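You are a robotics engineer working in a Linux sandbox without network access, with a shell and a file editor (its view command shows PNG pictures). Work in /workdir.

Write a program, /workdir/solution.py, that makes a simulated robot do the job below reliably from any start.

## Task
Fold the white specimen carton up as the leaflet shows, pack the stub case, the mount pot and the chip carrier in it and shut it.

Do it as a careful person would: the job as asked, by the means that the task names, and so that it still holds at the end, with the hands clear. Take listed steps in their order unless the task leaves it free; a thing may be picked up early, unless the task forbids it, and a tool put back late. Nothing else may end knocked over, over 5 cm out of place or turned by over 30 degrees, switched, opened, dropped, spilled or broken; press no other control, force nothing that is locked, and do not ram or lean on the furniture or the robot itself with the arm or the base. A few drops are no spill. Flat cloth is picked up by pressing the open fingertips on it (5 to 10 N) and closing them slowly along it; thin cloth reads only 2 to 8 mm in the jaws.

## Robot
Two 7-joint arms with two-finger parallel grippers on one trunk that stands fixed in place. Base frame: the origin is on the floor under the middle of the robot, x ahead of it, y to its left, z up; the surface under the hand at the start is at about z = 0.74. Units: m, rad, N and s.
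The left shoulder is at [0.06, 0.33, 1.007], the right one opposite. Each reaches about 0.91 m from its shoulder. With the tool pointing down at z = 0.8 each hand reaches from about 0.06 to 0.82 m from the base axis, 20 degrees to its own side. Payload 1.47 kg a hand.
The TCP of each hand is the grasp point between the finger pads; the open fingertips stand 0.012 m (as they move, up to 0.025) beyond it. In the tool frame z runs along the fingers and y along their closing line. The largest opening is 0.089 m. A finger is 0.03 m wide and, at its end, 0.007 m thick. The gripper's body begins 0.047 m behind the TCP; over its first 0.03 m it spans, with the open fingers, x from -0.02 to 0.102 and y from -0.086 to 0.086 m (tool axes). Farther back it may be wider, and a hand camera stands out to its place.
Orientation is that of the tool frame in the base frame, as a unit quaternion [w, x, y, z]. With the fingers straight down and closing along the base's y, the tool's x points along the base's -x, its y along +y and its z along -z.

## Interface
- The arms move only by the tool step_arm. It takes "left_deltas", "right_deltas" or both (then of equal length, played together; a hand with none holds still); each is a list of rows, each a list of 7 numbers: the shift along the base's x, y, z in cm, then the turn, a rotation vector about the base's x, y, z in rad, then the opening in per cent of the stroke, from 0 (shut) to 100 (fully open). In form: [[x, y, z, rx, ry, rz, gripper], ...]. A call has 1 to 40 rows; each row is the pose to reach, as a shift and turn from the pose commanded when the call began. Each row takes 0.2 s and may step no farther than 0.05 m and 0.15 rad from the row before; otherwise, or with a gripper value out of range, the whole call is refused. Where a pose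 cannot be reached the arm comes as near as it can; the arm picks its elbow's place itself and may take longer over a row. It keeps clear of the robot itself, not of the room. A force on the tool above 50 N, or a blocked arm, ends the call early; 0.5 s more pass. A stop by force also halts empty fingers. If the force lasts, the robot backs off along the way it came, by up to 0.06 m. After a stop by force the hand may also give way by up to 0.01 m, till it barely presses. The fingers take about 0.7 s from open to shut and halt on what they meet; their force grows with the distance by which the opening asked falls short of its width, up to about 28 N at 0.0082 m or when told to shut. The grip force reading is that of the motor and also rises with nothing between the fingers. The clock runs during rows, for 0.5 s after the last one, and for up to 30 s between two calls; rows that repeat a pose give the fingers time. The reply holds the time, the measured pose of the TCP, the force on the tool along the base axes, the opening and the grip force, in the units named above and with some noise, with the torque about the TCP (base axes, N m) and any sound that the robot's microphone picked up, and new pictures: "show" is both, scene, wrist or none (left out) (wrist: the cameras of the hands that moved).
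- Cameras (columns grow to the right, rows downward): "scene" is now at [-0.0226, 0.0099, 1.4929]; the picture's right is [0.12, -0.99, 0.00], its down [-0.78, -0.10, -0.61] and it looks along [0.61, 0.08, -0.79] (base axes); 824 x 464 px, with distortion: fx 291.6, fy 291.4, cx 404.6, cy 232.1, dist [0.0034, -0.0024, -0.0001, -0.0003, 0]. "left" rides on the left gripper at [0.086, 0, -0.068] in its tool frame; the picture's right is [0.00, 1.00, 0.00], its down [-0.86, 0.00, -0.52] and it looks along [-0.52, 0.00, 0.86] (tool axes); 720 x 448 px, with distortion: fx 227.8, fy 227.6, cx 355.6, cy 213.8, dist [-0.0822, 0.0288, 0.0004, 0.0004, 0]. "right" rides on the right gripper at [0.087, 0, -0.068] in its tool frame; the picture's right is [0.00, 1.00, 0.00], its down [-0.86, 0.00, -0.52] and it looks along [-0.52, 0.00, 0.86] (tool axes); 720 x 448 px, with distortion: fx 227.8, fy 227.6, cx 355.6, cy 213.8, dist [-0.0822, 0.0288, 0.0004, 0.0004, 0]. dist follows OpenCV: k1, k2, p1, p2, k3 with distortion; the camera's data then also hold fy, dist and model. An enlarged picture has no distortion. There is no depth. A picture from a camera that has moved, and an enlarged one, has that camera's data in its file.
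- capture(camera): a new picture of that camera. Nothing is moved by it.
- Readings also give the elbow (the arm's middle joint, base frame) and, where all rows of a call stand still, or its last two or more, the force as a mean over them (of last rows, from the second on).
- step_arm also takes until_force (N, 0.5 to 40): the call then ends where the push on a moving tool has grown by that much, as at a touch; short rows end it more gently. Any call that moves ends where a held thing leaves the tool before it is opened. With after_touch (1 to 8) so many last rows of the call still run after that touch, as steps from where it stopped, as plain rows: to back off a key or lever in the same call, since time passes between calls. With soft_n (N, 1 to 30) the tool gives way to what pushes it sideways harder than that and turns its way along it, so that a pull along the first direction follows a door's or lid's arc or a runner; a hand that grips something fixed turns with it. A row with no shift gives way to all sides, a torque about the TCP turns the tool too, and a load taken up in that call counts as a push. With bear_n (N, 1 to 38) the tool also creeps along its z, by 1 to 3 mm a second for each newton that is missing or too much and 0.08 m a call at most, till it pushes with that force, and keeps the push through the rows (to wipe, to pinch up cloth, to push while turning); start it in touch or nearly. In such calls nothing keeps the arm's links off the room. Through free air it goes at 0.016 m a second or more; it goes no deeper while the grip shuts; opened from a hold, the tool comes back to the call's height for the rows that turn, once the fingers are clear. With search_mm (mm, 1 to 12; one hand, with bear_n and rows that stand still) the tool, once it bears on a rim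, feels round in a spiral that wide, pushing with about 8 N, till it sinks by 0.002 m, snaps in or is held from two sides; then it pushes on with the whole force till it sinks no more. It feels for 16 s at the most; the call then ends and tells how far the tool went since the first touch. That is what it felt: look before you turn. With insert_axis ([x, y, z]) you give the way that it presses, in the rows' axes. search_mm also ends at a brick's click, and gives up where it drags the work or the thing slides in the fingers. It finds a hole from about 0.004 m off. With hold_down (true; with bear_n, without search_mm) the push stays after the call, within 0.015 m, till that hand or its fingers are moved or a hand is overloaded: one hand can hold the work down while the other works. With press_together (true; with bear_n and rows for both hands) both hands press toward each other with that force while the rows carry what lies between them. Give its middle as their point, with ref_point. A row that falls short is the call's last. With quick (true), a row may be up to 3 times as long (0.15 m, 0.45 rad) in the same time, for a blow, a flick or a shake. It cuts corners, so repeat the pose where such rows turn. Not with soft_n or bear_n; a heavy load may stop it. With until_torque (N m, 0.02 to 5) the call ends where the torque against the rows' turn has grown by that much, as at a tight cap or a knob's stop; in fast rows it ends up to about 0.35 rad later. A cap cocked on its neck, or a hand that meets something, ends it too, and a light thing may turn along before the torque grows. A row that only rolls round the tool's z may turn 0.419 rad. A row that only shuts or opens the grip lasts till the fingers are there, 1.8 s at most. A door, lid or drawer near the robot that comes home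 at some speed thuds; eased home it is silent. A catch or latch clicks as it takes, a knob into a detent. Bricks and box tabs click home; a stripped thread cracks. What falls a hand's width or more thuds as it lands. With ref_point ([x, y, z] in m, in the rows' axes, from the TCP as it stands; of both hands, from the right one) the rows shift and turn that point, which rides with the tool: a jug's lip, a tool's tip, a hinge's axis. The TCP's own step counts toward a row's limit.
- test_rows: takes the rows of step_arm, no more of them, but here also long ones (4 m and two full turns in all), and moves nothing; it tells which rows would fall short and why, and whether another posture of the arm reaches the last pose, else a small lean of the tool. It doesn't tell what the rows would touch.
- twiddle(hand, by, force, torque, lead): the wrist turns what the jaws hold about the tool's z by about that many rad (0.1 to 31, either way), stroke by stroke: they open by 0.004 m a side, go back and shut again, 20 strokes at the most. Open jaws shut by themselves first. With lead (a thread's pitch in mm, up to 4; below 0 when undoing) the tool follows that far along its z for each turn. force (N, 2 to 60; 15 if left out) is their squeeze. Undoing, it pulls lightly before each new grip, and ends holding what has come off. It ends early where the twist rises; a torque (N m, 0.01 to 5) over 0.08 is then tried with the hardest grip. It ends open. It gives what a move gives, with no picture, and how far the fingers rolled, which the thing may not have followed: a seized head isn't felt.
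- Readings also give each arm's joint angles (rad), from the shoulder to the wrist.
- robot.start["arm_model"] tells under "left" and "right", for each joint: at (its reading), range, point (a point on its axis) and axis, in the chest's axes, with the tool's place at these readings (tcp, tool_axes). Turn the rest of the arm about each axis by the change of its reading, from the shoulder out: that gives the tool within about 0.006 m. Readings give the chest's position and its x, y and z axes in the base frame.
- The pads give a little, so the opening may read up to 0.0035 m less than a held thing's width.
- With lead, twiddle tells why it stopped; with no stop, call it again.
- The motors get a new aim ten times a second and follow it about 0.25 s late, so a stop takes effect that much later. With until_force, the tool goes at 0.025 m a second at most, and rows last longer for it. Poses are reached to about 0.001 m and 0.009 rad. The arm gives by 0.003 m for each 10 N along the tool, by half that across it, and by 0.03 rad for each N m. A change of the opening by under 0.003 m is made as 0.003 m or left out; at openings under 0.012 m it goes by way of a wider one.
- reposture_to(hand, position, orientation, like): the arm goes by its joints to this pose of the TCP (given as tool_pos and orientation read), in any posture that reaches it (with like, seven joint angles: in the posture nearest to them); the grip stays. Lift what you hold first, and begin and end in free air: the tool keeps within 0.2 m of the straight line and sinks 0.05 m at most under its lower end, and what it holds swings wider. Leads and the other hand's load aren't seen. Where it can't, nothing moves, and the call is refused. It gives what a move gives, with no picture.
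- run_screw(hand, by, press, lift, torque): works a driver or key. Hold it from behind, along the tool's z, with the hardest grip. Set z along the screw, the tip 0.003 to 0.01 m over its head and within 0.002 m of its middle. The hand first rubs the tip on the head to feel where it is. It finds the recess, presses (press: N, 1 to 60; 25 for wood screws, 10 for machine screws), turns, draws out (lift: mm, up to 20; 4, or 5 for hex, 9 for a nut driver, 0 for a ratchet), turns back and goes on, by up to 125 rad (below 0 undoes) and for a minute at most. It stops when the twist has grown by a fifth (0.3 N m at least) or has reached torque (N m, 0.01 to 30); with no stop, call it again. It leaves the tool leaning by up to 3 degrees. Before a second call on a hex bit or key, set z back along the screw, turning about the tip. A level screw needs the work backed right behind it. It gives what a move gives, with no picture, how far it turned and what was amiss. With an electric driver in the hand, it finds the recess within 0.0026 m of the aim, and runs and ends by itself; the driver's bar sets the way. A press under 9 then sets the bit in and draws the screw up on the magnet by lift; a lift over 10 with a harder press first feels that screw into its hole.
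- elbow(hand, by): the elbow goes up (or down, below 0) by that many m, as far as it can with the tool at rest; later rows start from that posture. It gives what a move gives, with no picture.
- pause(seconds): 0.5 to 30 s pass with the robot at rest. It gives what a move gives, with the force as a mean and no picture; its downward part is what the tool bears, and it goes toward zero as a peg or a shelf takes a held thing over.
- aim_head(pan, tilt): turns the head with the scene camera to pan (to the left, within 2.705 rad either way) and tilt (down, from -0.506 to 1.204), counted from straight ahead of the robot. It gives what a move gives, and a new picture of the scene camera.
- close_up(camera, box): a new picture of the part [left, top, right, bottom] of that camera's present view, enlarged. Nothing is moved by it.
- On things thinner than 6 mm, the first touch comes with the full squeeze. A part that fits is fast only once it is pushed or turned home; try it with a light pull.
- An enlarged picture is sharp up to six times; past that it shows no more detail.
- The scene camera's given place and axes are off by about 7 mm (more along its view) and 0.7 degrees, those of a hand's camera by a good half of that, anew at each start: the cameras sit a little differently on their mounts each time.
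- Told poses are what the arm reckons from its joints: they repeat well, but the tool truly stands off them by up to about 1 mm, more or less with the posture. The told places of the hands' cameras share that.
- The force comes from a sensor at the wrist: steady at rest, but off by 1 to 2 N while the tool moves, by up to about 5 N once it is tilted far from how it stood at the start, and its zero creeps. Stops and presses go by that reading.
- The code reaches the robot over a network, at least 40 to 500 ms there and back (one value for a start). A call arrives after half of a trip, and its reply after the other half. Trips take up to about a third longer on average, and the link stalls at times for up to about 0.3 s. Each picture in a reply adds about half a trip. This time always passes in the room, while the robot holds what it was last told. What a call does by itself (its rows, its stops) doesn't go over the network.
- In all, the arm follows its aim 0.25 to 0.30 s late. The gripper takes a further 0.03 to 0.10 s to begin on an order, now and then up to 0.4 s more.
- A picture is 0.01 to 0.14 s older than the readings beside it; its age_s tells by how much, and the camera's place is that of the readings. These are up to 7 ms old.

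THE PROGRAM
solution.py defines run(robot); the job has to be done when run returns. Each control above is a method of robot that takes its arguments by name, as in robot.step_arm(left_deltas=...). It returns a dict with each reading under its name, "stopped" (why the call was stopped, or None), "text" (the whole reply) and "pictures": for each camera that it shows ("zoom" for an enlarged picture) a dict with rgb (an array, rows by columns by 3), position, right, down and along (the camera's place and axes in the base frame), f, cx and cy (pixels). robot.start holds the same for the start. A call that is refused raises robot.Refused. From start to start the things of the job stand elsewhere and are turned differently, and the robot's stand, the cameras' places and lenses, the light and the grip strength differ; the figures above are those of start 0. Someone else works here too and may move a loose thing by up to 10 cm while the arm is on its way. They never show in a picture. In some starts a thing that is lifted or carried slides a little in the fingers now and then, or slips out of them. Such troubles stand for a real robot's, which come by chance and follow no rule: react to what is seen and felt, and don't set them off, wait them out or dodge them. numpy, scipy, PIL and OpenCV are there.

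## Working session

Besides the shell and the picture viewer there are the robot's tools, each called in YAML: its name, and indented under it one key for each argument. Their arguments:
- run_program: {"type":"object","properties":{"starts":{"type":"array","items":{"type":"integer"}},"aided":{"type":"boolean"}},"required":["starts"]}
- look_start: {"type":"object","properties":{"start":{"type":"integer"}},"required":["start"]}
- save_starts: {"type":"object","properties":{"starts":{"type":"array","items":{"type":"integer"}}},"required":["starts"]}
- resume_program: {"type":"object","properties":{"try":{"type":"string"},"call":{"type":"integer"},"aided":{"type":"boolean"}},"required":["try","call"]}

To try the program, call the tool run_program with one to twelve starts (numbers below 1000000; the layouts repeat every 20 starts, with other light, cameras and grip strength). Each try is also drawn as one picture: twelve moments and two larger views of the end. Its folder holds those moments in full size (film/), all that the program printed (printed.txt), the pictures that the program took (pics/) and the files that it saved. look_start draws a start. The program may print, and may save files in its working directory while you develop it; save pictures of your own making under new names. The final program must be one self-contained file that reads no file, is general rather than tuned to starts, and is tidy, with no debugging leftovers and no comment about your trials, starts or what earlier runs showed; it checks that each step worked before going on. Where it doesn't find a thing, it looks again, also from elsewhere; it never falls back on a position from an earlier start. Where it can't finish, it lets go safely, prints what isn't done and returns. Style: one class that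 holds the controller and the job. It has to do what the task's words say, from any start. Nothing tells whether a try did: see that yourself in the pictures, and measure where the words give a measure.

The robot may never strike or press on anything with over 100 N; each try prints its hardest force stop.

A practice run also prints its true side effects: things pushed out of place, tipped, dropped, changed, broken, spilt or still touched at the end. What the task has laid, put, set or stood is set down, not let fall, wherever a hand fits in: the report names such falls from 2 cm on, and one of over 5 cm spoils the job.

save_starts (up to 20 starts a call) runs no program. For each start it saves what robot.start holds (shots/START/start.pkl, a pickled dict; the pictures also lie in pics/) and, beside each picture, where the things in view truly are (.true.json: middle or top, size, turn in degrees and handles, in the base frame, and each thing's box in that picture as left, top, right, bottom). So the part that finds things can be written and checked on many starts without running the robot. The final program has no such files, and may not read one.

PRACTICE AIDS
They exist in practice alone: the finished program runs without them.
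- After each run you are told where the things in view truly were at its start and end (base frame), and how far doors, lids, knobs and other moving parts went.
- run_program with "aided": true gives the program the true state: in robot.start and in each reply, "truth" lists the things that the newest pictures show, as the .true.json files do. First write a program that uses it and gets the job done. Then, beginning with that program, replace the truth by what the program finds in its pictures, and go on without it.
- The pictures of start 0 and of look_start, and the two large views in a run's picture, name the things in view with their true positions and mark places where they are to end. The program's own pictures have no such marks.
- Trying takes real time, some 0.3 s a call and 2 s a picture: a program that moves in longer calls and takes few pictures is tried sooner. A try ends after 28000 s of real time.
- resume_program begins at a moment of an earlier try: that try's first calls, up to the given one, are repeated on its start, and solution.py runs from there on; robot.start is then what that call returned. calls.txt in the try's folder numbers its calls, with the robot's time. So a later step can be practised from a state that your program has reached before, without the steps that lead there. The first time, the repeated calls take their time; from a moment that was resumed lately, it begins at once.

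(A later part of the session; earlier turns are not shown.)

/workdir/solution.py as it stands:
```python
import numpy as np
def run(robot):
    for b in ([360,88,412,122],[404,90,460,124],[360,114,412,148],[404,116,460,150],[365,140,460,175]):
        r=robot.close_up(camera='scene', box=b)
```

run_program:
  starts: [0]

```text
start 0: the program ran to its end; ended at 3 s after 5 calls; force stops 0; side effects: none; picture: runs/003_start0/film.png
truly, at the start (base frame, m): white specimen carton middle [0.503, -0.01, 0.741], turned 0.0 degrees; stub case middle [0.767, 0.145, 0.75], turned -102.0 degrees; white specimen carton inside top [0.503, -0.008, 0.743], turned 0.0 degrees; mount pot middle [0.737, -0.027, 0.75], turned -111.0 degrees; chip carrier middle [0.727, -0.148, 0.749], turned 54.0 degrees; white specimen carton inner wall middle [0.503, -0.17, 0.741], turned to 0.0 degrees (shut 90.0, open 0.0); white specimen carton wall top middle [0.503, -0.143, 0.741], turned to 0.0 degrees (shut 90.0, open 0.0); white specimen carton front wall middle [0.503, -0.116, 0.741], turned to -0.0 degrees (shut 90.0, open 0.0); white specimen carton left front ear middle [0.398, -0.117, 0.741], turned to -0.0 degrees (shut 90.0, open 0.0); white specimen carton right front ear middle [0.609, -0.117, 0.741], turned to -0.0 degrees (shut 90.0, open 0.0); white specimen carton left side middle [0.397, -0.01, 0.741], turned to -0.0 degrees (shut 90.0, open 0.0); white specimen carton right side middle [0.609, -0.01, 0.741], turned to -0.0 degrees (shut 90.0, open 0.0); white specimen carton left lid wing middle [0.407, 0.199, 0.741], turned to 0.0 degrees (shut 90.0, open 0.0); white specimen carton lid middle [0.503, 0.196, 0.741], turned to 0.0 degrees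 (shut 90.0, open 0.0); white specimen carton left back ear middle [0.398, 0.095, 0.741], turned to 0.0 degrees (shut 90.0, open 0.0); white specimen carton lid flap middle [0.503, 0.292, 0.741], turned to -0.0 degrees (shut 90.0, open 0.0)
truly, at the end (base frame, m): white specimen carton middle [0.503, -0.01, 0.741], turned 0.0 degrees; stub case middle [0.767, 0.145, 0.75], turned -102.0 degrees; white specimen carton inside top [0.503, -0.008, 0.743], turned 0.0 degrees; mount pot middle [0.737, -0.027, 0.75], turned -111.0 degrees; chip carrier middle [0.727, -0.148, 0.749], turned 54.0 degrees; white specimen carton inner wall middle [0.503, -0.17, 0.741], turned to 0.0 degrees (shut 90.0, open 0.0); white specimen carton wall top middle [0.503, -0.143, 0.741], turned to 0.0 degrees (shut 90.0, open 0.0); white specimen carton front wall middle [0.503, -0.116, 0.741], turned to -0.0 degrees (shut 90.0, open 0.0); white specimen carton left front ear middle [0.398, -0.117, 0.741], turned to -0.0 degrees (shut 90.0, open 0.0); white specimen carton right front ear middle [0.609, -0.117, 0.741], turned to -0.0 degrees (shut 90.0, open 0.0); white specimen carton left side middle [0.397, -0.01, 0.741], turned to -0.0 degrees (shut 90.0, open 0.0); white specimen carton right side middle [0.609, -0.01, 0.741], turned to -0.0 degrees (shut 90.0, open 0.0); white specimen carton left lid wing middle [0.407, 0.199, 0.741], turned to 0.0 degrees (shut 90.0, open 0.0); white specimen carton lid middle [0.503, 0.196, 0.741], turned to 0.0 degrees (shut 90.0, open 0.0); white specimen carton left back ear middle [0.398, 0.095, 0.741], turned to 0.0 degrees (shut 90.0, open 0.0); white specimen carton lid flap middle [0.503, 0.292, 0.741], turned to -0.0 degrees (shut 90.0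, open 0.0)
truly, parts that move: white specimen carton inner wall turns from 90 (shut) to 0 (open) degrees: 0 at the start, 0 to 0 on the way, 0 at the end; white specimen carton wall top turns from 90 (shut) to 0 (open) degrees: 0 at the start, 0 to 0 on the way, 0 at the end; white specimen carton front wall turns from 90 (shut) to 0 (open) degrees: -0 at the start, -0 to -0 on the way, -0 at the end; white specimen carton left front ear turns from 90 (shut) to 0 (open) degrees: -0 at the start, -0 to -0 on the way, -0 at the end; white specimen carton right front ear turns from 90 (shut) to 0 (open) degrees: -0 at the start, -0 to -0 on the way, -0 at the end; white specimen carton left side turns from 90 (shut) to 0 (open) degrees: -0 at the start, -0 to -0 on the way, -0 at the end; white specimen carton right side turns from 90 (shut) to 0 (open) degrees: -0 at the start, -0 to -0 on the way, -0 at the end; white specimen carton left lid wing turns from 90 (shut) to 0 (open) degrees: 0 at the start, 0 to 0 on the way, 0 at the end
```

```bash
cd /workdir; python3 -c "
from PIL import Image
import glob
fs=sorted(glob.glob('runs/003_start0/pics/*zoom.png'))
ims=[Image.open(f) for f in fs]
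print([i.size for i in ims])
W=Image.new('RGB',(1648,928))
for i,im in enumerate(ims[:4]): W.paste(im,((i%2)*824,(i//2)*464))
W.save('/tmp/leaf.png')
"
```

```text
[(824, 460), (824, 460), (824, 460), (824, 460), (824, 460)]
```

View /tmp/leaf.png

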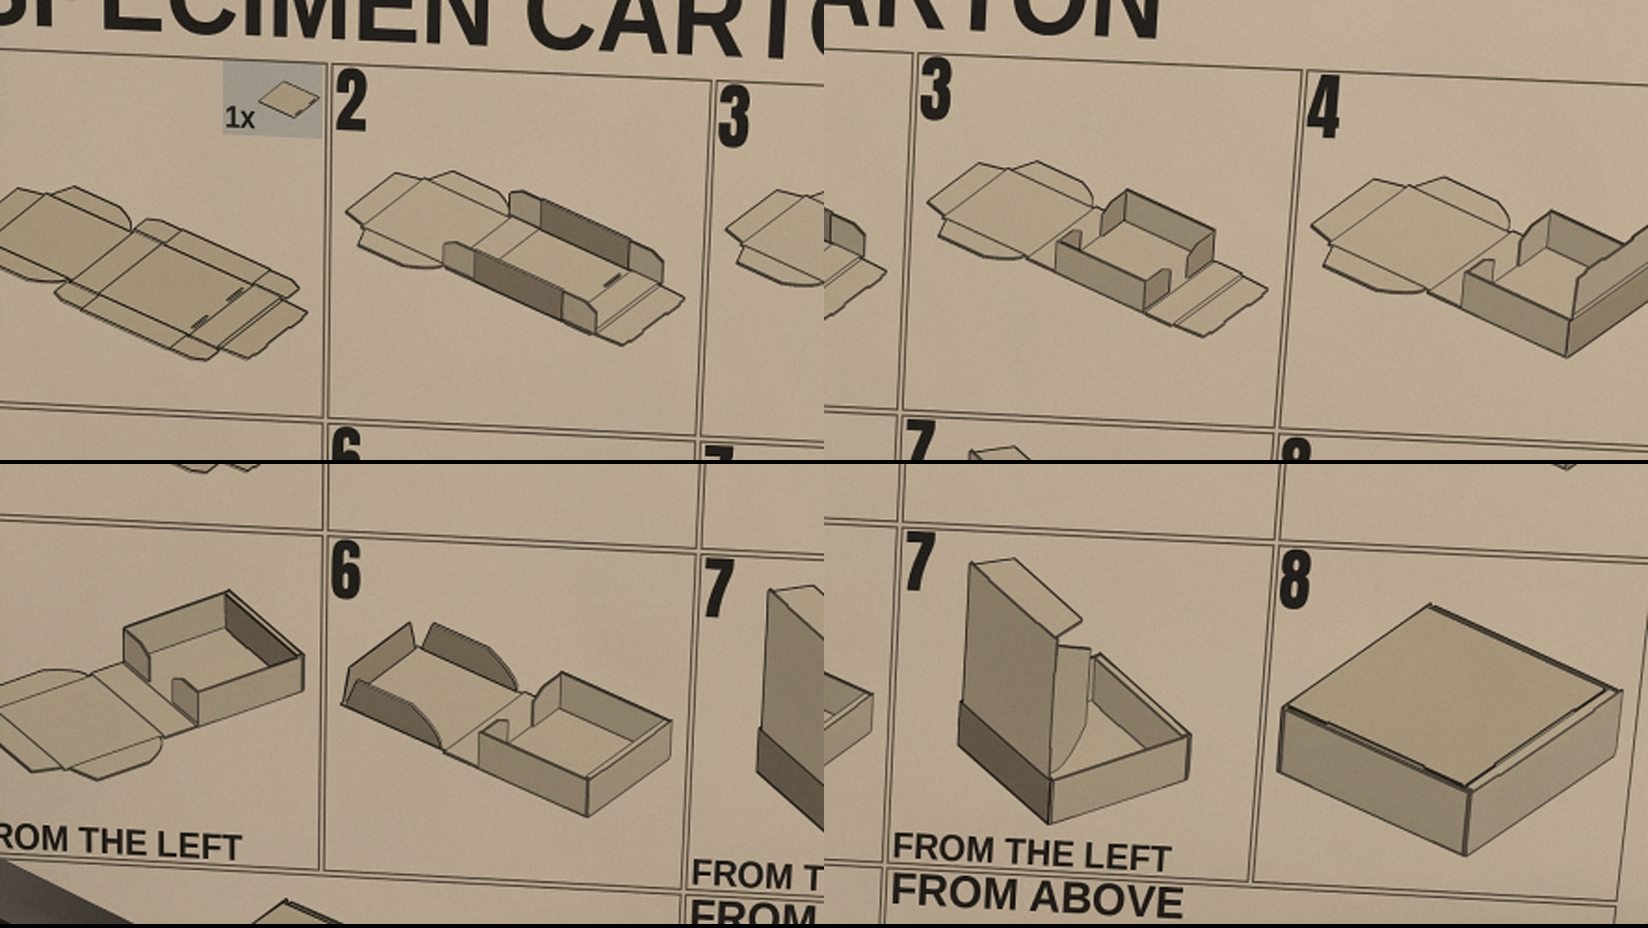

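View /tmp/m0.png

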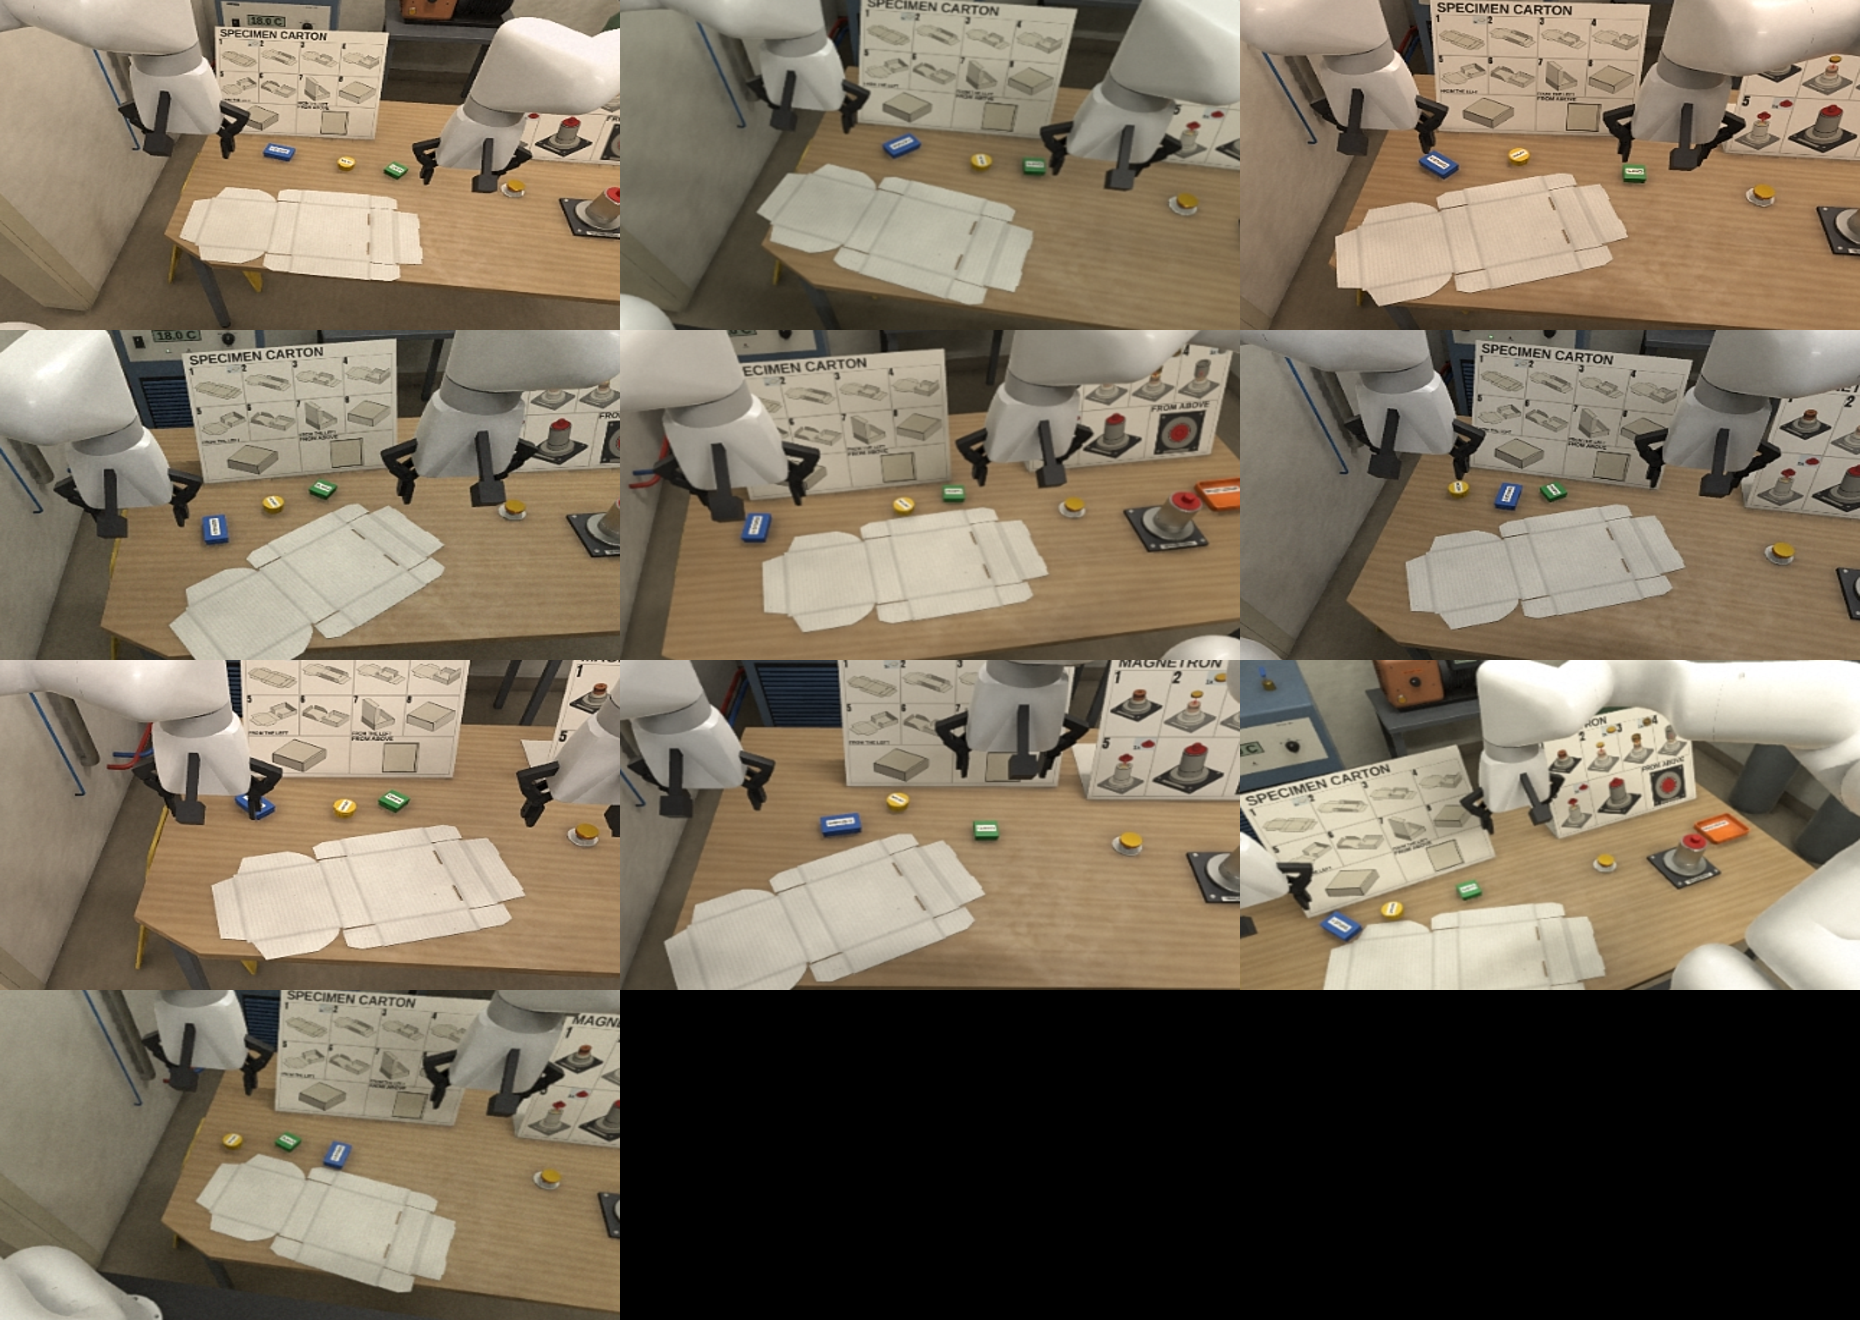

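View /tmp/m1.png

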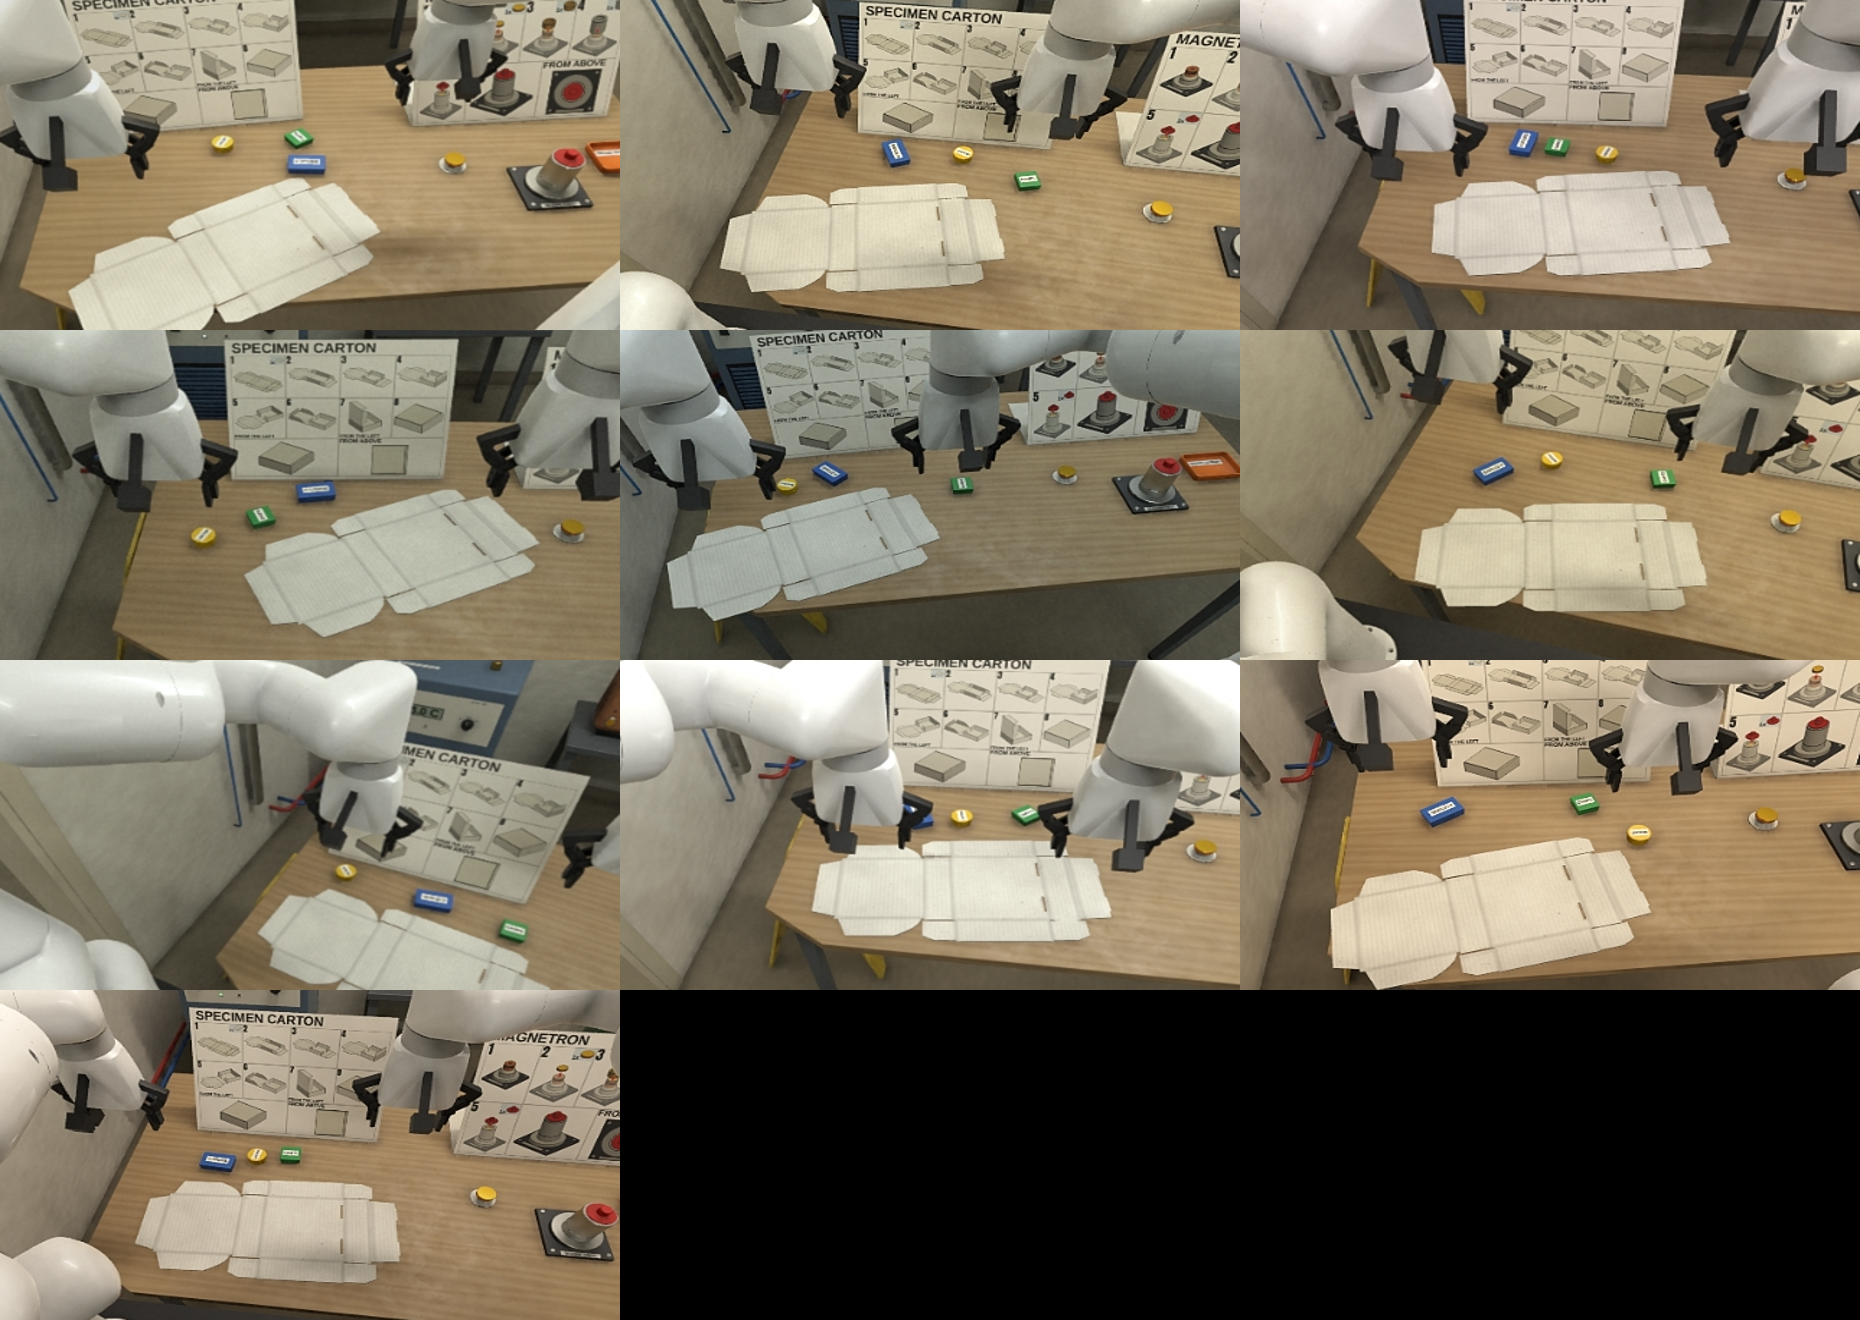

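```bash
mkdir -p /workdir/dev; cd /workdir/dev
cat > lib.py <<'EOF'
import numpy as np, json, pickle
from scipy.spatial.transform import Rotation as Rot
np.set_printoptions(precision=4, suppress=True, linewidth=200)
TZ=0.740
def unit(v):
    v=np.asarray(v,float); return v/np.linalg.norm(v)
def q2R(q): return Rot.from_quat([q[1],q[2],q[3],q[0]]).as_matrix()
def rv(v): return Rot.from_rotvec(np.asarray(v,float)).as_matrix()
def Rz(a): return rv([0,0,np.radians(a)])
def Rx(a): return rv([np.radians(a),0,0])
def Ry(a): return rv([0,np.radians(a),0])
DOWN=np.diag([-1.,1,-1])
def frame(z,x):
    z=unit(z); x=np.asarray(x,float); x=unit(x-z*(x@z)); return np.column_stack([x,np.cross(z,x),z])
class B:
    def __init__(s,robot):
        s.robot=robot; s.r=robot.start; s.T={}
        s.p={};s.R={};s.g={}
        for h in('left','right'):
            s.sync(h); s.g[h]=min(100,s.r[h+'_grip_width']/0.089*100)
        s.take(s.r)
    def take(s,r):
        if 'left_tool_pos' in r: s.r=r
        for t in r.get('truth') or []: s.T[t['name'].replace('white specimen carton ','')]=t
        return r
    def sync(s,h):
        s.p[h]=np.array(s.r[h+'_tool_pos']); s.R[h]=q2R(s.r[h+'_orientation'])
    def setc(s):
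        c=s.T['white specimen carton']; s.C=np.array([c['centre'][0],c['centre'][1],TZ]); s.CR=Rz(c['yaw'])
    def W(s,p): return s.C+s.CR@np.asarray(p,float)
    def L(s,p): return s.CR.T@(np.asarray(p,float)-s.C)
    def interp(s,h,way,step,rstep):
        out=[];p,R,g=s.p[h],s.R[h],s.g[h]
        for w in way:
            p1=p if w[0] is None else np.asarray(w[0],float); R1=R if w[1] is None else w[1]; g1=g if len(w)<3 or w[2] is None else w[2]
            d=Rot.from_matrix(R1@R.T).as_rotvec()
            n=max(1,int(np.ceil(max(np.linalg.norm(p1-p)/step,np.linalg.norm(d)/rstep)-1e-9)))
            for i in range(1,n+1): out.append((p+(p1-p)*i/n,rv(d*i/n)@R,g+(g1-g)*i/n))
            p,R,g=p1,R1,g1
        return out
    def go(s,left=None,right=None,step=0.04,rstep=0.13,**kw):
        P={h:s.interp(h,w,step,rstep) for h,w in(('left',left),('right',right)) if w}
        n=max(len(v) for v in P.values())
        for v in P.values(): v+= [v[-1]]*(n-len(v))
        for i in range(0,n,40):
            a={}
            for h,v in P.items():
                a[h+'_deltas']=[[*map(float,(p-s.p[h])*100),*map(float,Rot.from_matrix(R@s.R[h].T).as_rotvec()),float(np.clip(g,0,100))] for p,R,g in v[i:i+40]]
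            r=s.take(s.robot.step_arm(**a,**kw))
            for h,v in P.items(): s.p[h],s.R[h],s.g[h]=v[i:i+40][-1]
            if r['stopped'] or 'bear_n' in kw or 'soft_n' in kw:
                for h in P: s.sync(h)
                if r['stopped']: print('  stopped:',r['stopped']); break
            else:
                for h in P:
                    e=np.linalg.norm(np.array(r[h+'_tool_pos'])-s.p[h])
                    if e>0.004: print('  off',h,round(e,4),[l for l in r['text'].split('\n') if ':' not in l[:22]])
        return r
    def st(s,h,tag=''):
        r=s.r; print(tag,h,'t%.1f'%r['time'],'p',np.round(s.L(r[h+'_tool_pos'])*1000,1),'F',np.round(s.CR.T@np.array(r[h+'_ft_force']),1),'w',r[h+'_grip_width'],r[h+'_finger_force'])
    def ang(s,tag=''):
        c=s.T['white specimen carton']
        print(tag,'|',c['centre'],c['yaw'],c.get('tilt'),' '.join('%s=%g'%(''.join(w[0] for w in n.split()) if ' ' in n else n,t['now']) for n,t in s.T.items() if 'now' in t))
    def proj(s,pic,P):
        d=np.atleast_2d(P)-np.array(pic['position']); z=d@np.array(pic['along'])
        return np.column_stack([d@np.array(pic['right'])/z*pic['f']+pic['cx'],d@np.array(pic['down'])/z*pic['f']+pic['cy']])
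    def zoom(s,P,half=60,cam='scene'):
        pic=s.take(s.robot.capture(camera=cam))['pictures'][cam] if (cam!='scene' or not hasattr(s,'sc')) else s.sc
        if cam=='scene': s.sc=pic
        u,v=s.proj(pic,P)[0]; H,Wd=pic['rgb'].shape[:2]
        hv=half*H/Wd
        u=np.clip(u,half,Wd-half); v=np.clip(v,hv,H-hv)
        return s.take(s.robot.close_up(camera=cam,box=[int(u-half),int(v-hv),int(u+half),int(v+hv)]))
EOF
cat > mk.sh <<'EOF'
#!/bin/bash
cd /workdir/dev; cat lib.py "$@" > ../solution.py; python3 -m py_compile ../solution.py
EOF
chmod +x mk.sh
cat > e1.py <<'EOF'
def run(robot):
    b=B(robot); b.setc()
    # camera looking straight down over the carton
    Rc=Ry(31)@DOWN
    print(Rc@np.array([-0.52,0,0.86]))
    def campose(c): return b.W(c)-Rc@np.array([0.086,0,-0.068])
    r=b.go(left=[(np.array([0.42,0.35,1.05]),DOWN,0)],right=[(campose([0,-0.07,0.2]),Rc,100)],show='both')
    print(r['text']); print(r['pictures']['right'].keys())
    b.take(robot.close_up(camera='right',box=[180,100,540,324]))
    b.ang()
    r=b.go(left=[(campose([0,0.2,0.2]),Rc,100)],right=[(np.array([0.42,-0.3,1.0]),DOWN,0)],show='both')
    b.take(robot.close_up(camera='left',box=[180,100,540,324]))
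    b.ang()
    for n,t in b.T.items():
        if 'pivot' in t: print(n,b.L(t['centre']),b.L(t['pivot']))
    # look at the right gripper with the left camera
    Rl=frame([0,-0.86,-0.52],[0,0,1]); Rl=rv([np.radians(-31),0,0])@Rl
    print(Rl@np.array([-0.52,0,0.86]))
    r=b.go(left=[(np.array([0.45,0.15,0.95]),Rl,100)],right=[(np.array([0.45,-0.12,0.95]),DOWN,0)],show='both')
    print(r['text'])
    b.zoom(b.p['right']+[0,0,0.05],150,'left')
    r=b.go(right=[(None,Rz(90)@DOWN,0)])
    b.zoom(b.p['right']+[0,0,0.05],150,'left')
    r=b.go(right=[(None,None,100)]*4)
    b.zoom(b.p['right']+[0,0,0.05],150,'left')
EOF
./mk.sh e1.py
```

```text
(no output)
```

run_program:
  starts: [0]
  aided: true

```text
start 0: the program ran to its end; ended at 22 s after 13 calls; force stops 0; side effects: none; picture: runs/004_start0/film.png
truly, at the start (base frame, m): white specimen carton middle [0.503, -0.01, 0.741], turned 0.0 degrees; stub case middle [0.767, 0.145, 0.75], turned -102.0 degrees; white specimen carton inside top [0.503, -0.008, 0.743], turned 0.0 degrees; mount pot middle [0.737, -0.027, 0.75], turned -111.0 degrees; chip carrier middle [0.727, -0.148, 0.749], turned 54.0 degrees; white specimen carton inner wall middle [0.503, -0.17, 0.741], turned to 0.0 degrees (shut 90.0, open 0.0); white specimen carton wall top middle [0.503, -0.143, 0.741], turned to 0.0 degrees (shut 90.0, open 0.0); white specimen carton front wall middle [0.503, -0.116, 0.741], turned to -0.0 degrees (shut 90.0, open 0.0); white specimen carton left front ear middle [0.398, -0.117, 0.741], turned to -0.0 degrees (shut 90.0, open 0.0); white specimen carton right front ear middle [0.609, -0.117, 0.741], turned to -0.0 degrees (shut 90.0, open 0.0); white specimen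 carton left side middle [0.397, -0.01, 0.741], turned to -0.0 degrees (shut 90.0, open 0.0); white specimen carton right side middle [0.609, -0.01, 0.741], turned to -0.0 degrees (shut 90.0, open 0.0); white specimen carton left lid wing middle [0.407, 0.199, 0.741], turned to 0.0 degrees (shut 90.0, open 0.0); white specimen carton lid middle [0.503, 0.196, 0.741], turned to 0.0 degrees (shut 90.0, open 0.0); white specimen carton left back ear middle [0.398, 0.095, 0.741], turned to 0.0 degrees (shut 90.0, open 0.0); white specimen carton lid flap middle [0.503, 0.292, 0.741], turned to -0.0 degrees (shut 90.0, open 0.0)
truly, at the end (base frame, m): white specimen carton middle [0.503, -0.01, 0.741], turned 0.0 degrees; stub case middle [0.767, 0.145, 0.75], turned -102.0 degrees; white specimen carton inside top [0.503, -0.008, 0.743], turned 0.0 degrees; mount pot middle [0.737, -0.027, 0.75], turned -111.0 degrees; chip carrier middle [0.727, -0.148, 0.749], turned 54.0 degrees; white specimen carton left front ear middle [0.398, -0.117, 0.741], turned to -0.0 degrees (shut 90.0, open 0.0); white specimen carton front wall middle [0.503, -0.116, 0.741], turned to -0.0 degrees (shut 90.0, open 0.0); white specimen carton wall top middle [0.503, -0.143, 0.741], turned to 0.0 degrees (shut 90.0, open 0.0); white specimen carton left lid wing middle [0.407, 0.199, 0.741], turned to 0.0 degrees (shut 90.0, open 0.0); white specimen carton inner wall middle [0.503, -0.17, 0.741], turned to 0.0 degrees (shut 90.0, open 0.0); white specimen carton lid middle [0.503, 0.196, 0.741], turned to 0.0 degrees (shut 90.0, open 0.0); white specimen carton left back ear middle [0.398, 0.095, 0.741], turned to 0.0 degrees (shut 90.0, open 0.0); white specimen carton back wall middle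 [0.503, 0.096, 0.741], turned to 0.0 degrees (shut 90.0, open 0.0); white specimen carton left side middle [0.397, -0.01, 0.741], turned to -0.0 degrees (shut 90.0, open 0.0); white specimen carton lid flap middle [0.503, 0.292, 0.741], turned to -0.0 degrees (shut 90.0, open 0.0); white specimen carton right lid wing middle [0.598, 0.199, 0.741], turned to 0.0 degrees (shut 90.0, open 0.0)
truly, parts that move: white specimen carton inner wall turns from 90 (shut) to 0 (open) degrees: 0 at the start, 0 to 0 on the way, 0 at the end; white specimen carton wall top turns from 90 (shut) to 0 (open) degrees: 0 at the start, 0 to 0 on the way, 0 at the end; white specimen carton front wall turns from 90 (shut) to 0 (open) degrees: -0 at the start, -0 to -0 on the way, -0 at the end; white specimen carton left front ear turns from 90 (shut) to 0 (open) degrees: -0 at the start, -0 to -0 on the way, -0 at the end; white specimen carton right front ear turns from 90 (shut) to 0 (open) degrees: -0 at the start, -0 to -0 on the way, -0 at the end; white specimen carton left side turns from 90 (shut) to 0 (open) degrees: -0 at the start, -0 to -0 on the way, -0 at the end; white specimen carton right side turns from 90 (shut) to 0 (open) degrees: -0 at the start, -0 to -0 on the way, -0 at the end; white specimen carton left lid wing turns from 90 (shut) to 0 (open) degrees: 0 at the start, 0 to 0 on the way, 0 at the end
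.0, 0.0]
right_ft_torque: [0.01, -0.02, 0.01]
right_grip_width: 0.0889
right_finger_force: 0.1
right_joint angles: [2.953, -1.129, -2.056, 1.176, -0.579, 1.731, -2.353]
right_elbow: [0.339, -0.336, 1.11]
left joints allow a turn about the tool's z of: [1.047, -6.283]
right joints allow a turn about the tool's z of: [5.411, -0.873]
chest position: [-0.0002, -0.0001, 1.007]
chest axes: [[1.0, 0.0001, 0.0], [-0.0001, 1.0, 0.0], [0.0, 0.0, 1.0]]
head pan, tilt: [0.124, 0.909]
dict_keys(['position', 'right', 'down', 'along', 'f', 'cx', 'cy', 'fy', 'dist', 'model', 'age_s', 'rgb'])
 | [0.503, -0.01, 0.741] 0.0 0 iw=0 wt=0 fw=-0 lfe=-0 rfe=-0 ls=-0 rs=-0 llw=0 lid=0 lbe=0 lf=-0 bw=0 rbe=0
 | [0.503, -0.01, 0.741] 0.0 0 iw=0 wt=0 fw=-0 lfe=-0 rfe=-0 ls=-0 rs=-0 llw=0 lid=0 lbe=0 lf=-0 bw=0 rbe=0 rlw=0
inner wall [ 0.    -0.16   0.001] [ 0.    -0.136  0.001]
wall top [ 0.    -0.133  0.001] [ 0.    -0.13   0.001]
front wall [ 0.    -0.106  0.001] [ 0.    -0.082  0.001]
left front ear [-0.105 -0.107  0.001] [-0.106 -0.078  0.001]
right front ear [ 0.106 -0.107  0.001] [ 0.106 -0.078  0.001]
left side [-0.106  0.     0.001] [-0.081  0.     0.001]
right side [0.106 0.    0.001] [0.082 0.    0.001]
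left lid wing [-0.096  0.209  0.001] [-0.077  0.206  0.001]
lid [0.    0.206 0.001] [0.    0.13  0.001]
left back ear [-0.105  0.105  0.001] [-0.106  0.078  0.001]
lid flap [0.    0.302 0.001] [0.    0.283 0.001]
back wall [0.    0.106 0.001] [0.    0.082 0.001]
right back ear [0.105 0.105 0.001] [0.106 0.078 0.001]
right lid wing [0.095 0.209 0.001] [0.077 0.206 0.001]
[ 0.     -0.8586 -0.5224]
time: 12.1
left_tool_pos: [0.4499, 0.1501, 0.9504]
left_orientation: [0.5, 0.5, -0.499, 0.5]
left_ft_force: [1.6, -0.5, 1.2]
left_ft_torque: [0.21, 0.02, -0.24]
left_grip_width: 0.0889
left_finger_force: 0.0
left_joint angles: [0.028, 0.258, -0.223, 2.377, 1.435, 1.712, -2.642]
left_elbow: [0.185, 0.3381, 1.2769]
right_tool_pos: [0.4503, -0.12, 0.9508]
right_orientation: [0.0, -0.001, 1.0, -0.001]
right_ft_force: [-0.2, -0.2, -0.1]
right_ft_torque: [0.03, -0.02, 0.0]
right_grip_width: 0.0
right_finger_force: 22.2
right_joint angles: [1.993, -0.447, -1.356, 2.145, -0.482, 1.147, -2.271]
right_elbow: [0.1539, -0.415, 1.2759]
left joints allow a turn about the tool's z of: [0.349, -5.585]
right joints allow a turn about the tool's z of: [5.585, -1.222]
chest position: [-0.0002, -0.0001, 1.007]
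chest axes: [[1.0, 0.0, 0.0], [0.0, 1.0, 0.0], [0.0, 0.0, 1.0]]
head pan, tilt: [0.124, 0.909]
```

```bash
cd /workdir; ls runs/004_start0/pics/*.png; cat > dev/mont.py <<'EOF'
import sys,glob
from PIL import Image,ImageDraw
def mont(fs,out,cols=2,w=800):
    ims=[Image.open(f).convert('RGB') for f in fs]
    h=int(w*0.58)
    rows=(len(ims)+cols-1)//cols
    W=Image.new('RGB',(cols*w,rows*h))
    for i,(f,im) in enumerate(zip(fs,ims)):
        k=min(w/im.width,h/im.height); im=im.resize((int(im.width*k),int(im.height*k)),Image.LANCZOS)
        ImageDraw.Draw(im).text((4,4),'/'.join(f.split('/')[-3::2]),fill=(255,255,0))
        W.paste(im,((i%cols)*w,(i//cols)*h))
    W.save(out)
if __name__=='__main__':
    cols=int(sys.argv[1]); w=int(sys.argv[2]); mont(sys.argv[3:],'/tmp/m.png',cols,w)
EOF
python3 dev/mont.py 2 800 runs/004_start0/pics/*zoom.png
```

```text
runs/004_start0/pics/000_left.png
runs/004_start0/pics/000_right.png
runs/004_start0/pics/000_scene.png
runs/004_start0/pics/001_left.png
runs/004_start0/pics/001_right.png
runs/004_start0/pics/001_scene.png
runs/004_start0/pics/002_zoom.png
runs/004_start0/pics/003_left.png
runs/004_start0/pics/003_right.png
runs/004_start0/pics/003_scene.png
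runs/004_start0/pics/004_zoom.png
runs/004_start0/pics/005_left.png
runs/004_start0/pics/005_right.png
runs/004_start0/pics/005_scene.png
runs/004_start0/pics/006_left.png
runs/004_start0/pics/007_zoom.png
runs/004_start0/pics/009_left.png
runs/004_start0/pics/011_zoom.png
runs/004_start0/pics/013_left.png
runs/004_start0/pics/014_zoom.png
```

View /tmp/m.png

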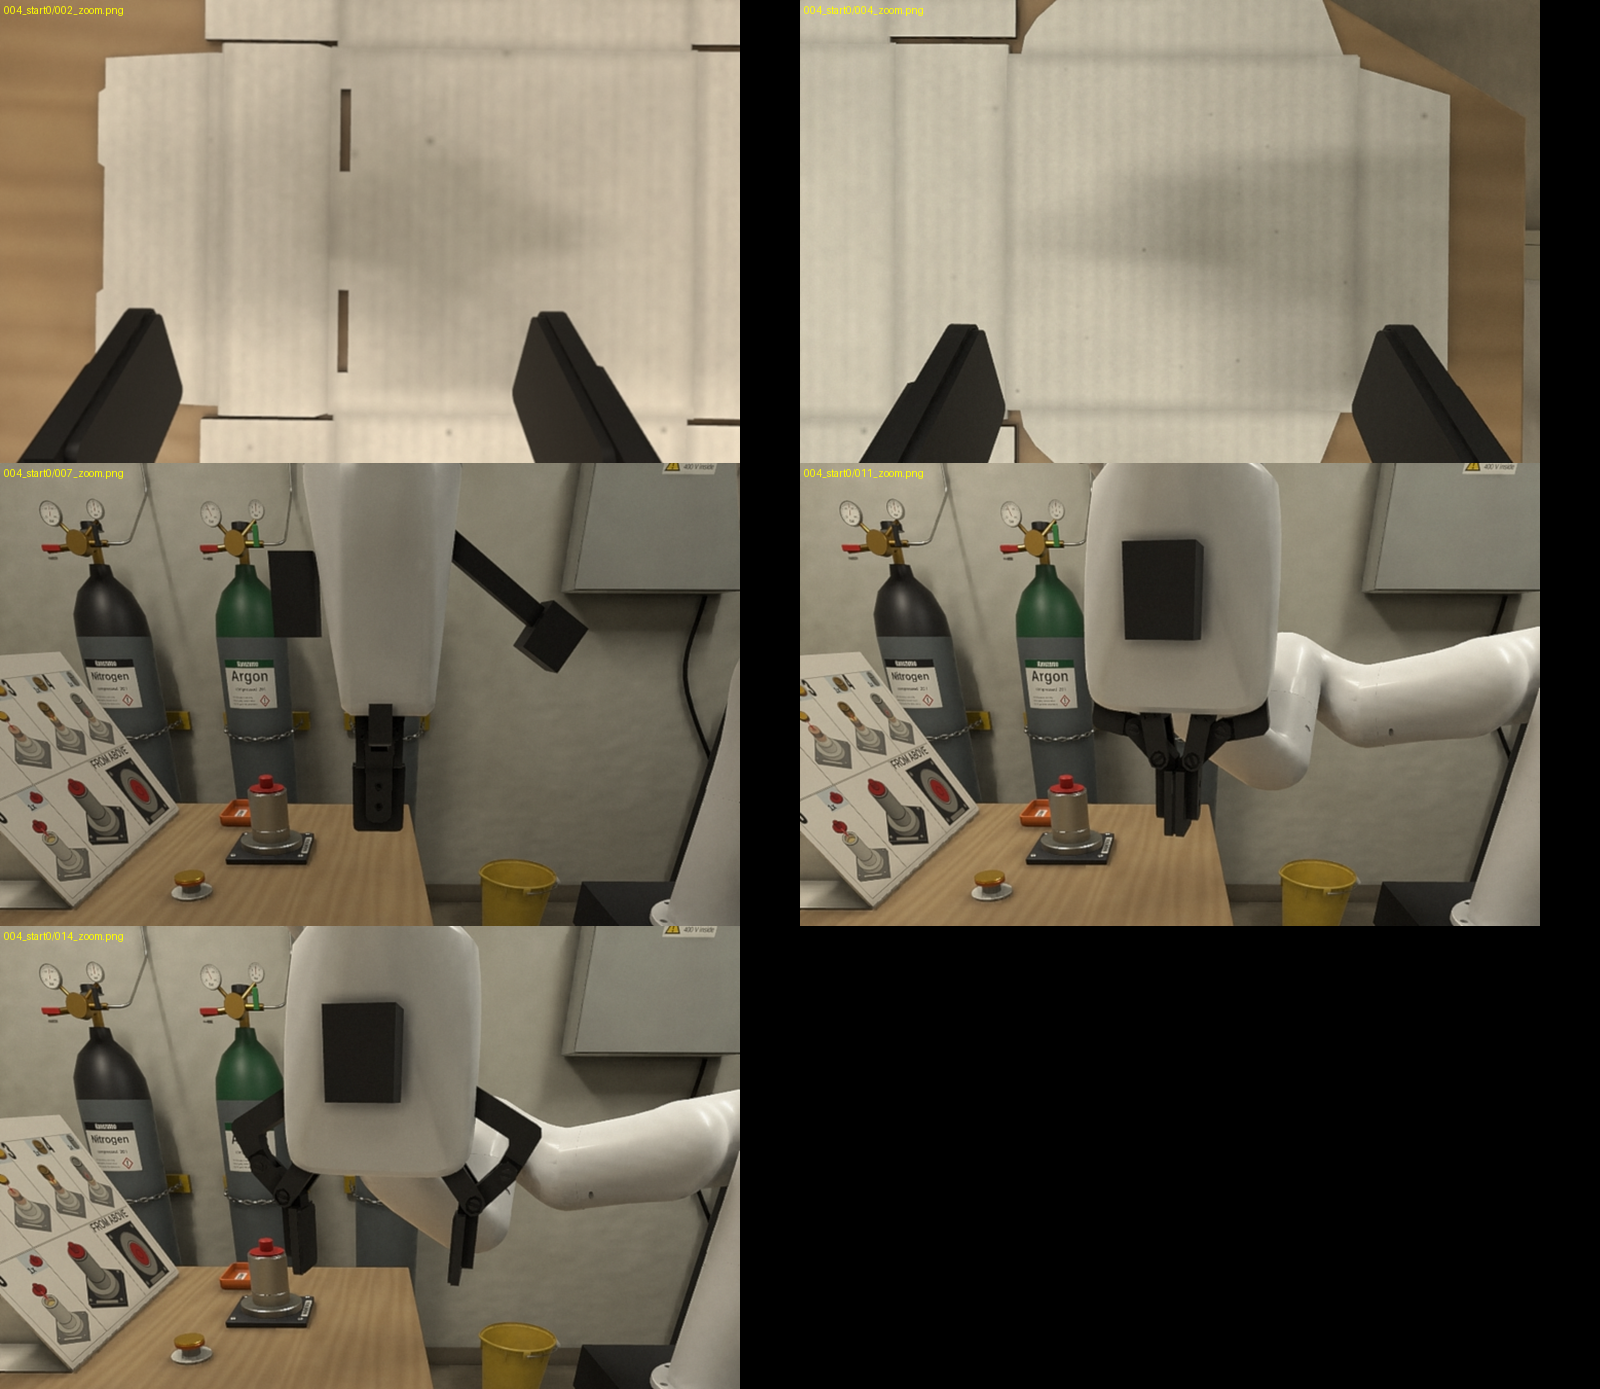

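```bash
cd /workdir/dev; cat >> lib.py <<'EOF'
    def tp(s,tip,R,L=0.025):
        """tip (carton frame, mm) and R (carton frame) -> world TCP pose"""
        Rw=s.CR@R; return s.W(np.array(tip)/1000.)-Rw[:,2]*L,Rw
    def tip(s,h,L=0.025):
        return s.L(np.array(s.r[h+'_tool_pos'])+q2R(s.r[h+'_orientation'])[:,2]*L)*1000
    def sh(s,h,tag=''):
        r=s.r; print(tag,h[0],'t%.1f'%r['time'],'tip',np.round(s.tip(h),1),'F',np.round(s.CR.T@np.array(r[h+'_ft_force']),1),'w',r[h+'_grip_width'],end=' ')
    def a(s,*names):
        c=s.T['white specimen carton']
        A={(''.join(w[0] for w in n.split()) if ' ' in n else n):t['now'] for n,t in s.T.items() if 'now' in t}
        print('|',np.round(s.L(c['centre'])*1000),c['yaw'],c.get('tilt'),' '.join('%s=%g'%(n,A[n]) for n in (names or A) if n in A))
EOF
cat > e2.py <<'EOF'
def run(robot):
    b=B(robot); b.setc()
    RL=frame([0,-0.3,-1],[0,1,0])
    RR=frame([0,0,-1],[0,-1,0])
    b.go(left=[(*b.tp([0,100,60],RL),0),(*b.tp([0,100,12],RL),0)],right=[(*b.tp([145,-20,100],RR),0),(*b.tp([145,-20,10],RR),0)])
    b.go(left=[b.tp([0,100,-5],RL)],until_force=3); b.sh('left'); b.a('rs')
    r=b.go(left=[(None,None)]*3,bear_n=15,hold_down=True); b.sh('left'); b.a('rs')
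    print([l for l in r['text'].split('\n') if ':' not in l[:22]])
    b.go(right=[b.tp([145,-20,-5],RR)],until_force=2); b.sh('right'); b.a('rs')
    t=b.tip('right'); z0=t[2]
    for dz in (0,0.5,1,1.5):
        b.go(right=[b.tp([145,-20,z0+dz],RR)]*3); b.sh('right',dz); print()
    z0=z0+1
    b.go(right=[b.tp([128,-20,z0],RR)],until_force=2); b.sh('right'); b.a('rs')
    b.zoom(b.W([0.1,-0.02,0.02]),40)
    x0=b.tip('right')[0]
    for th in (3,6,10,15,20,30,45,60,75,90):
        a=np.radians(th)
        b.go(right=[b.tp([x0-0.3-49*(1-np.cos(a)),-20,z0+min(49*np.sin(a),25)],RR)],step=0.004); b.sh('right',th); b.a('rs','rfe','rbe')
        if th in(15,60): b.zoom(b.W([0.1,-0.02,0.02]),40)
    for x in (88,82,76,70):
        b.go(right=[b.tp([x,-20,25],RR)],step=0.01); b.sh('right','push'); b.a('rs','rfe','rbe')
        b.go(right=[b.tp([130,-20,25],RR)],step=0.01); b.sh('right','free'); b.a('rs','rfe','rbe')
    b.take(robot.pause(seconds=20)); b.a('rs')
    b.zoom(b.W([0.1,-0.02,0.02]),40); b.a()
EOF
./mk.sh e2.py
```

```text
(no output)
```

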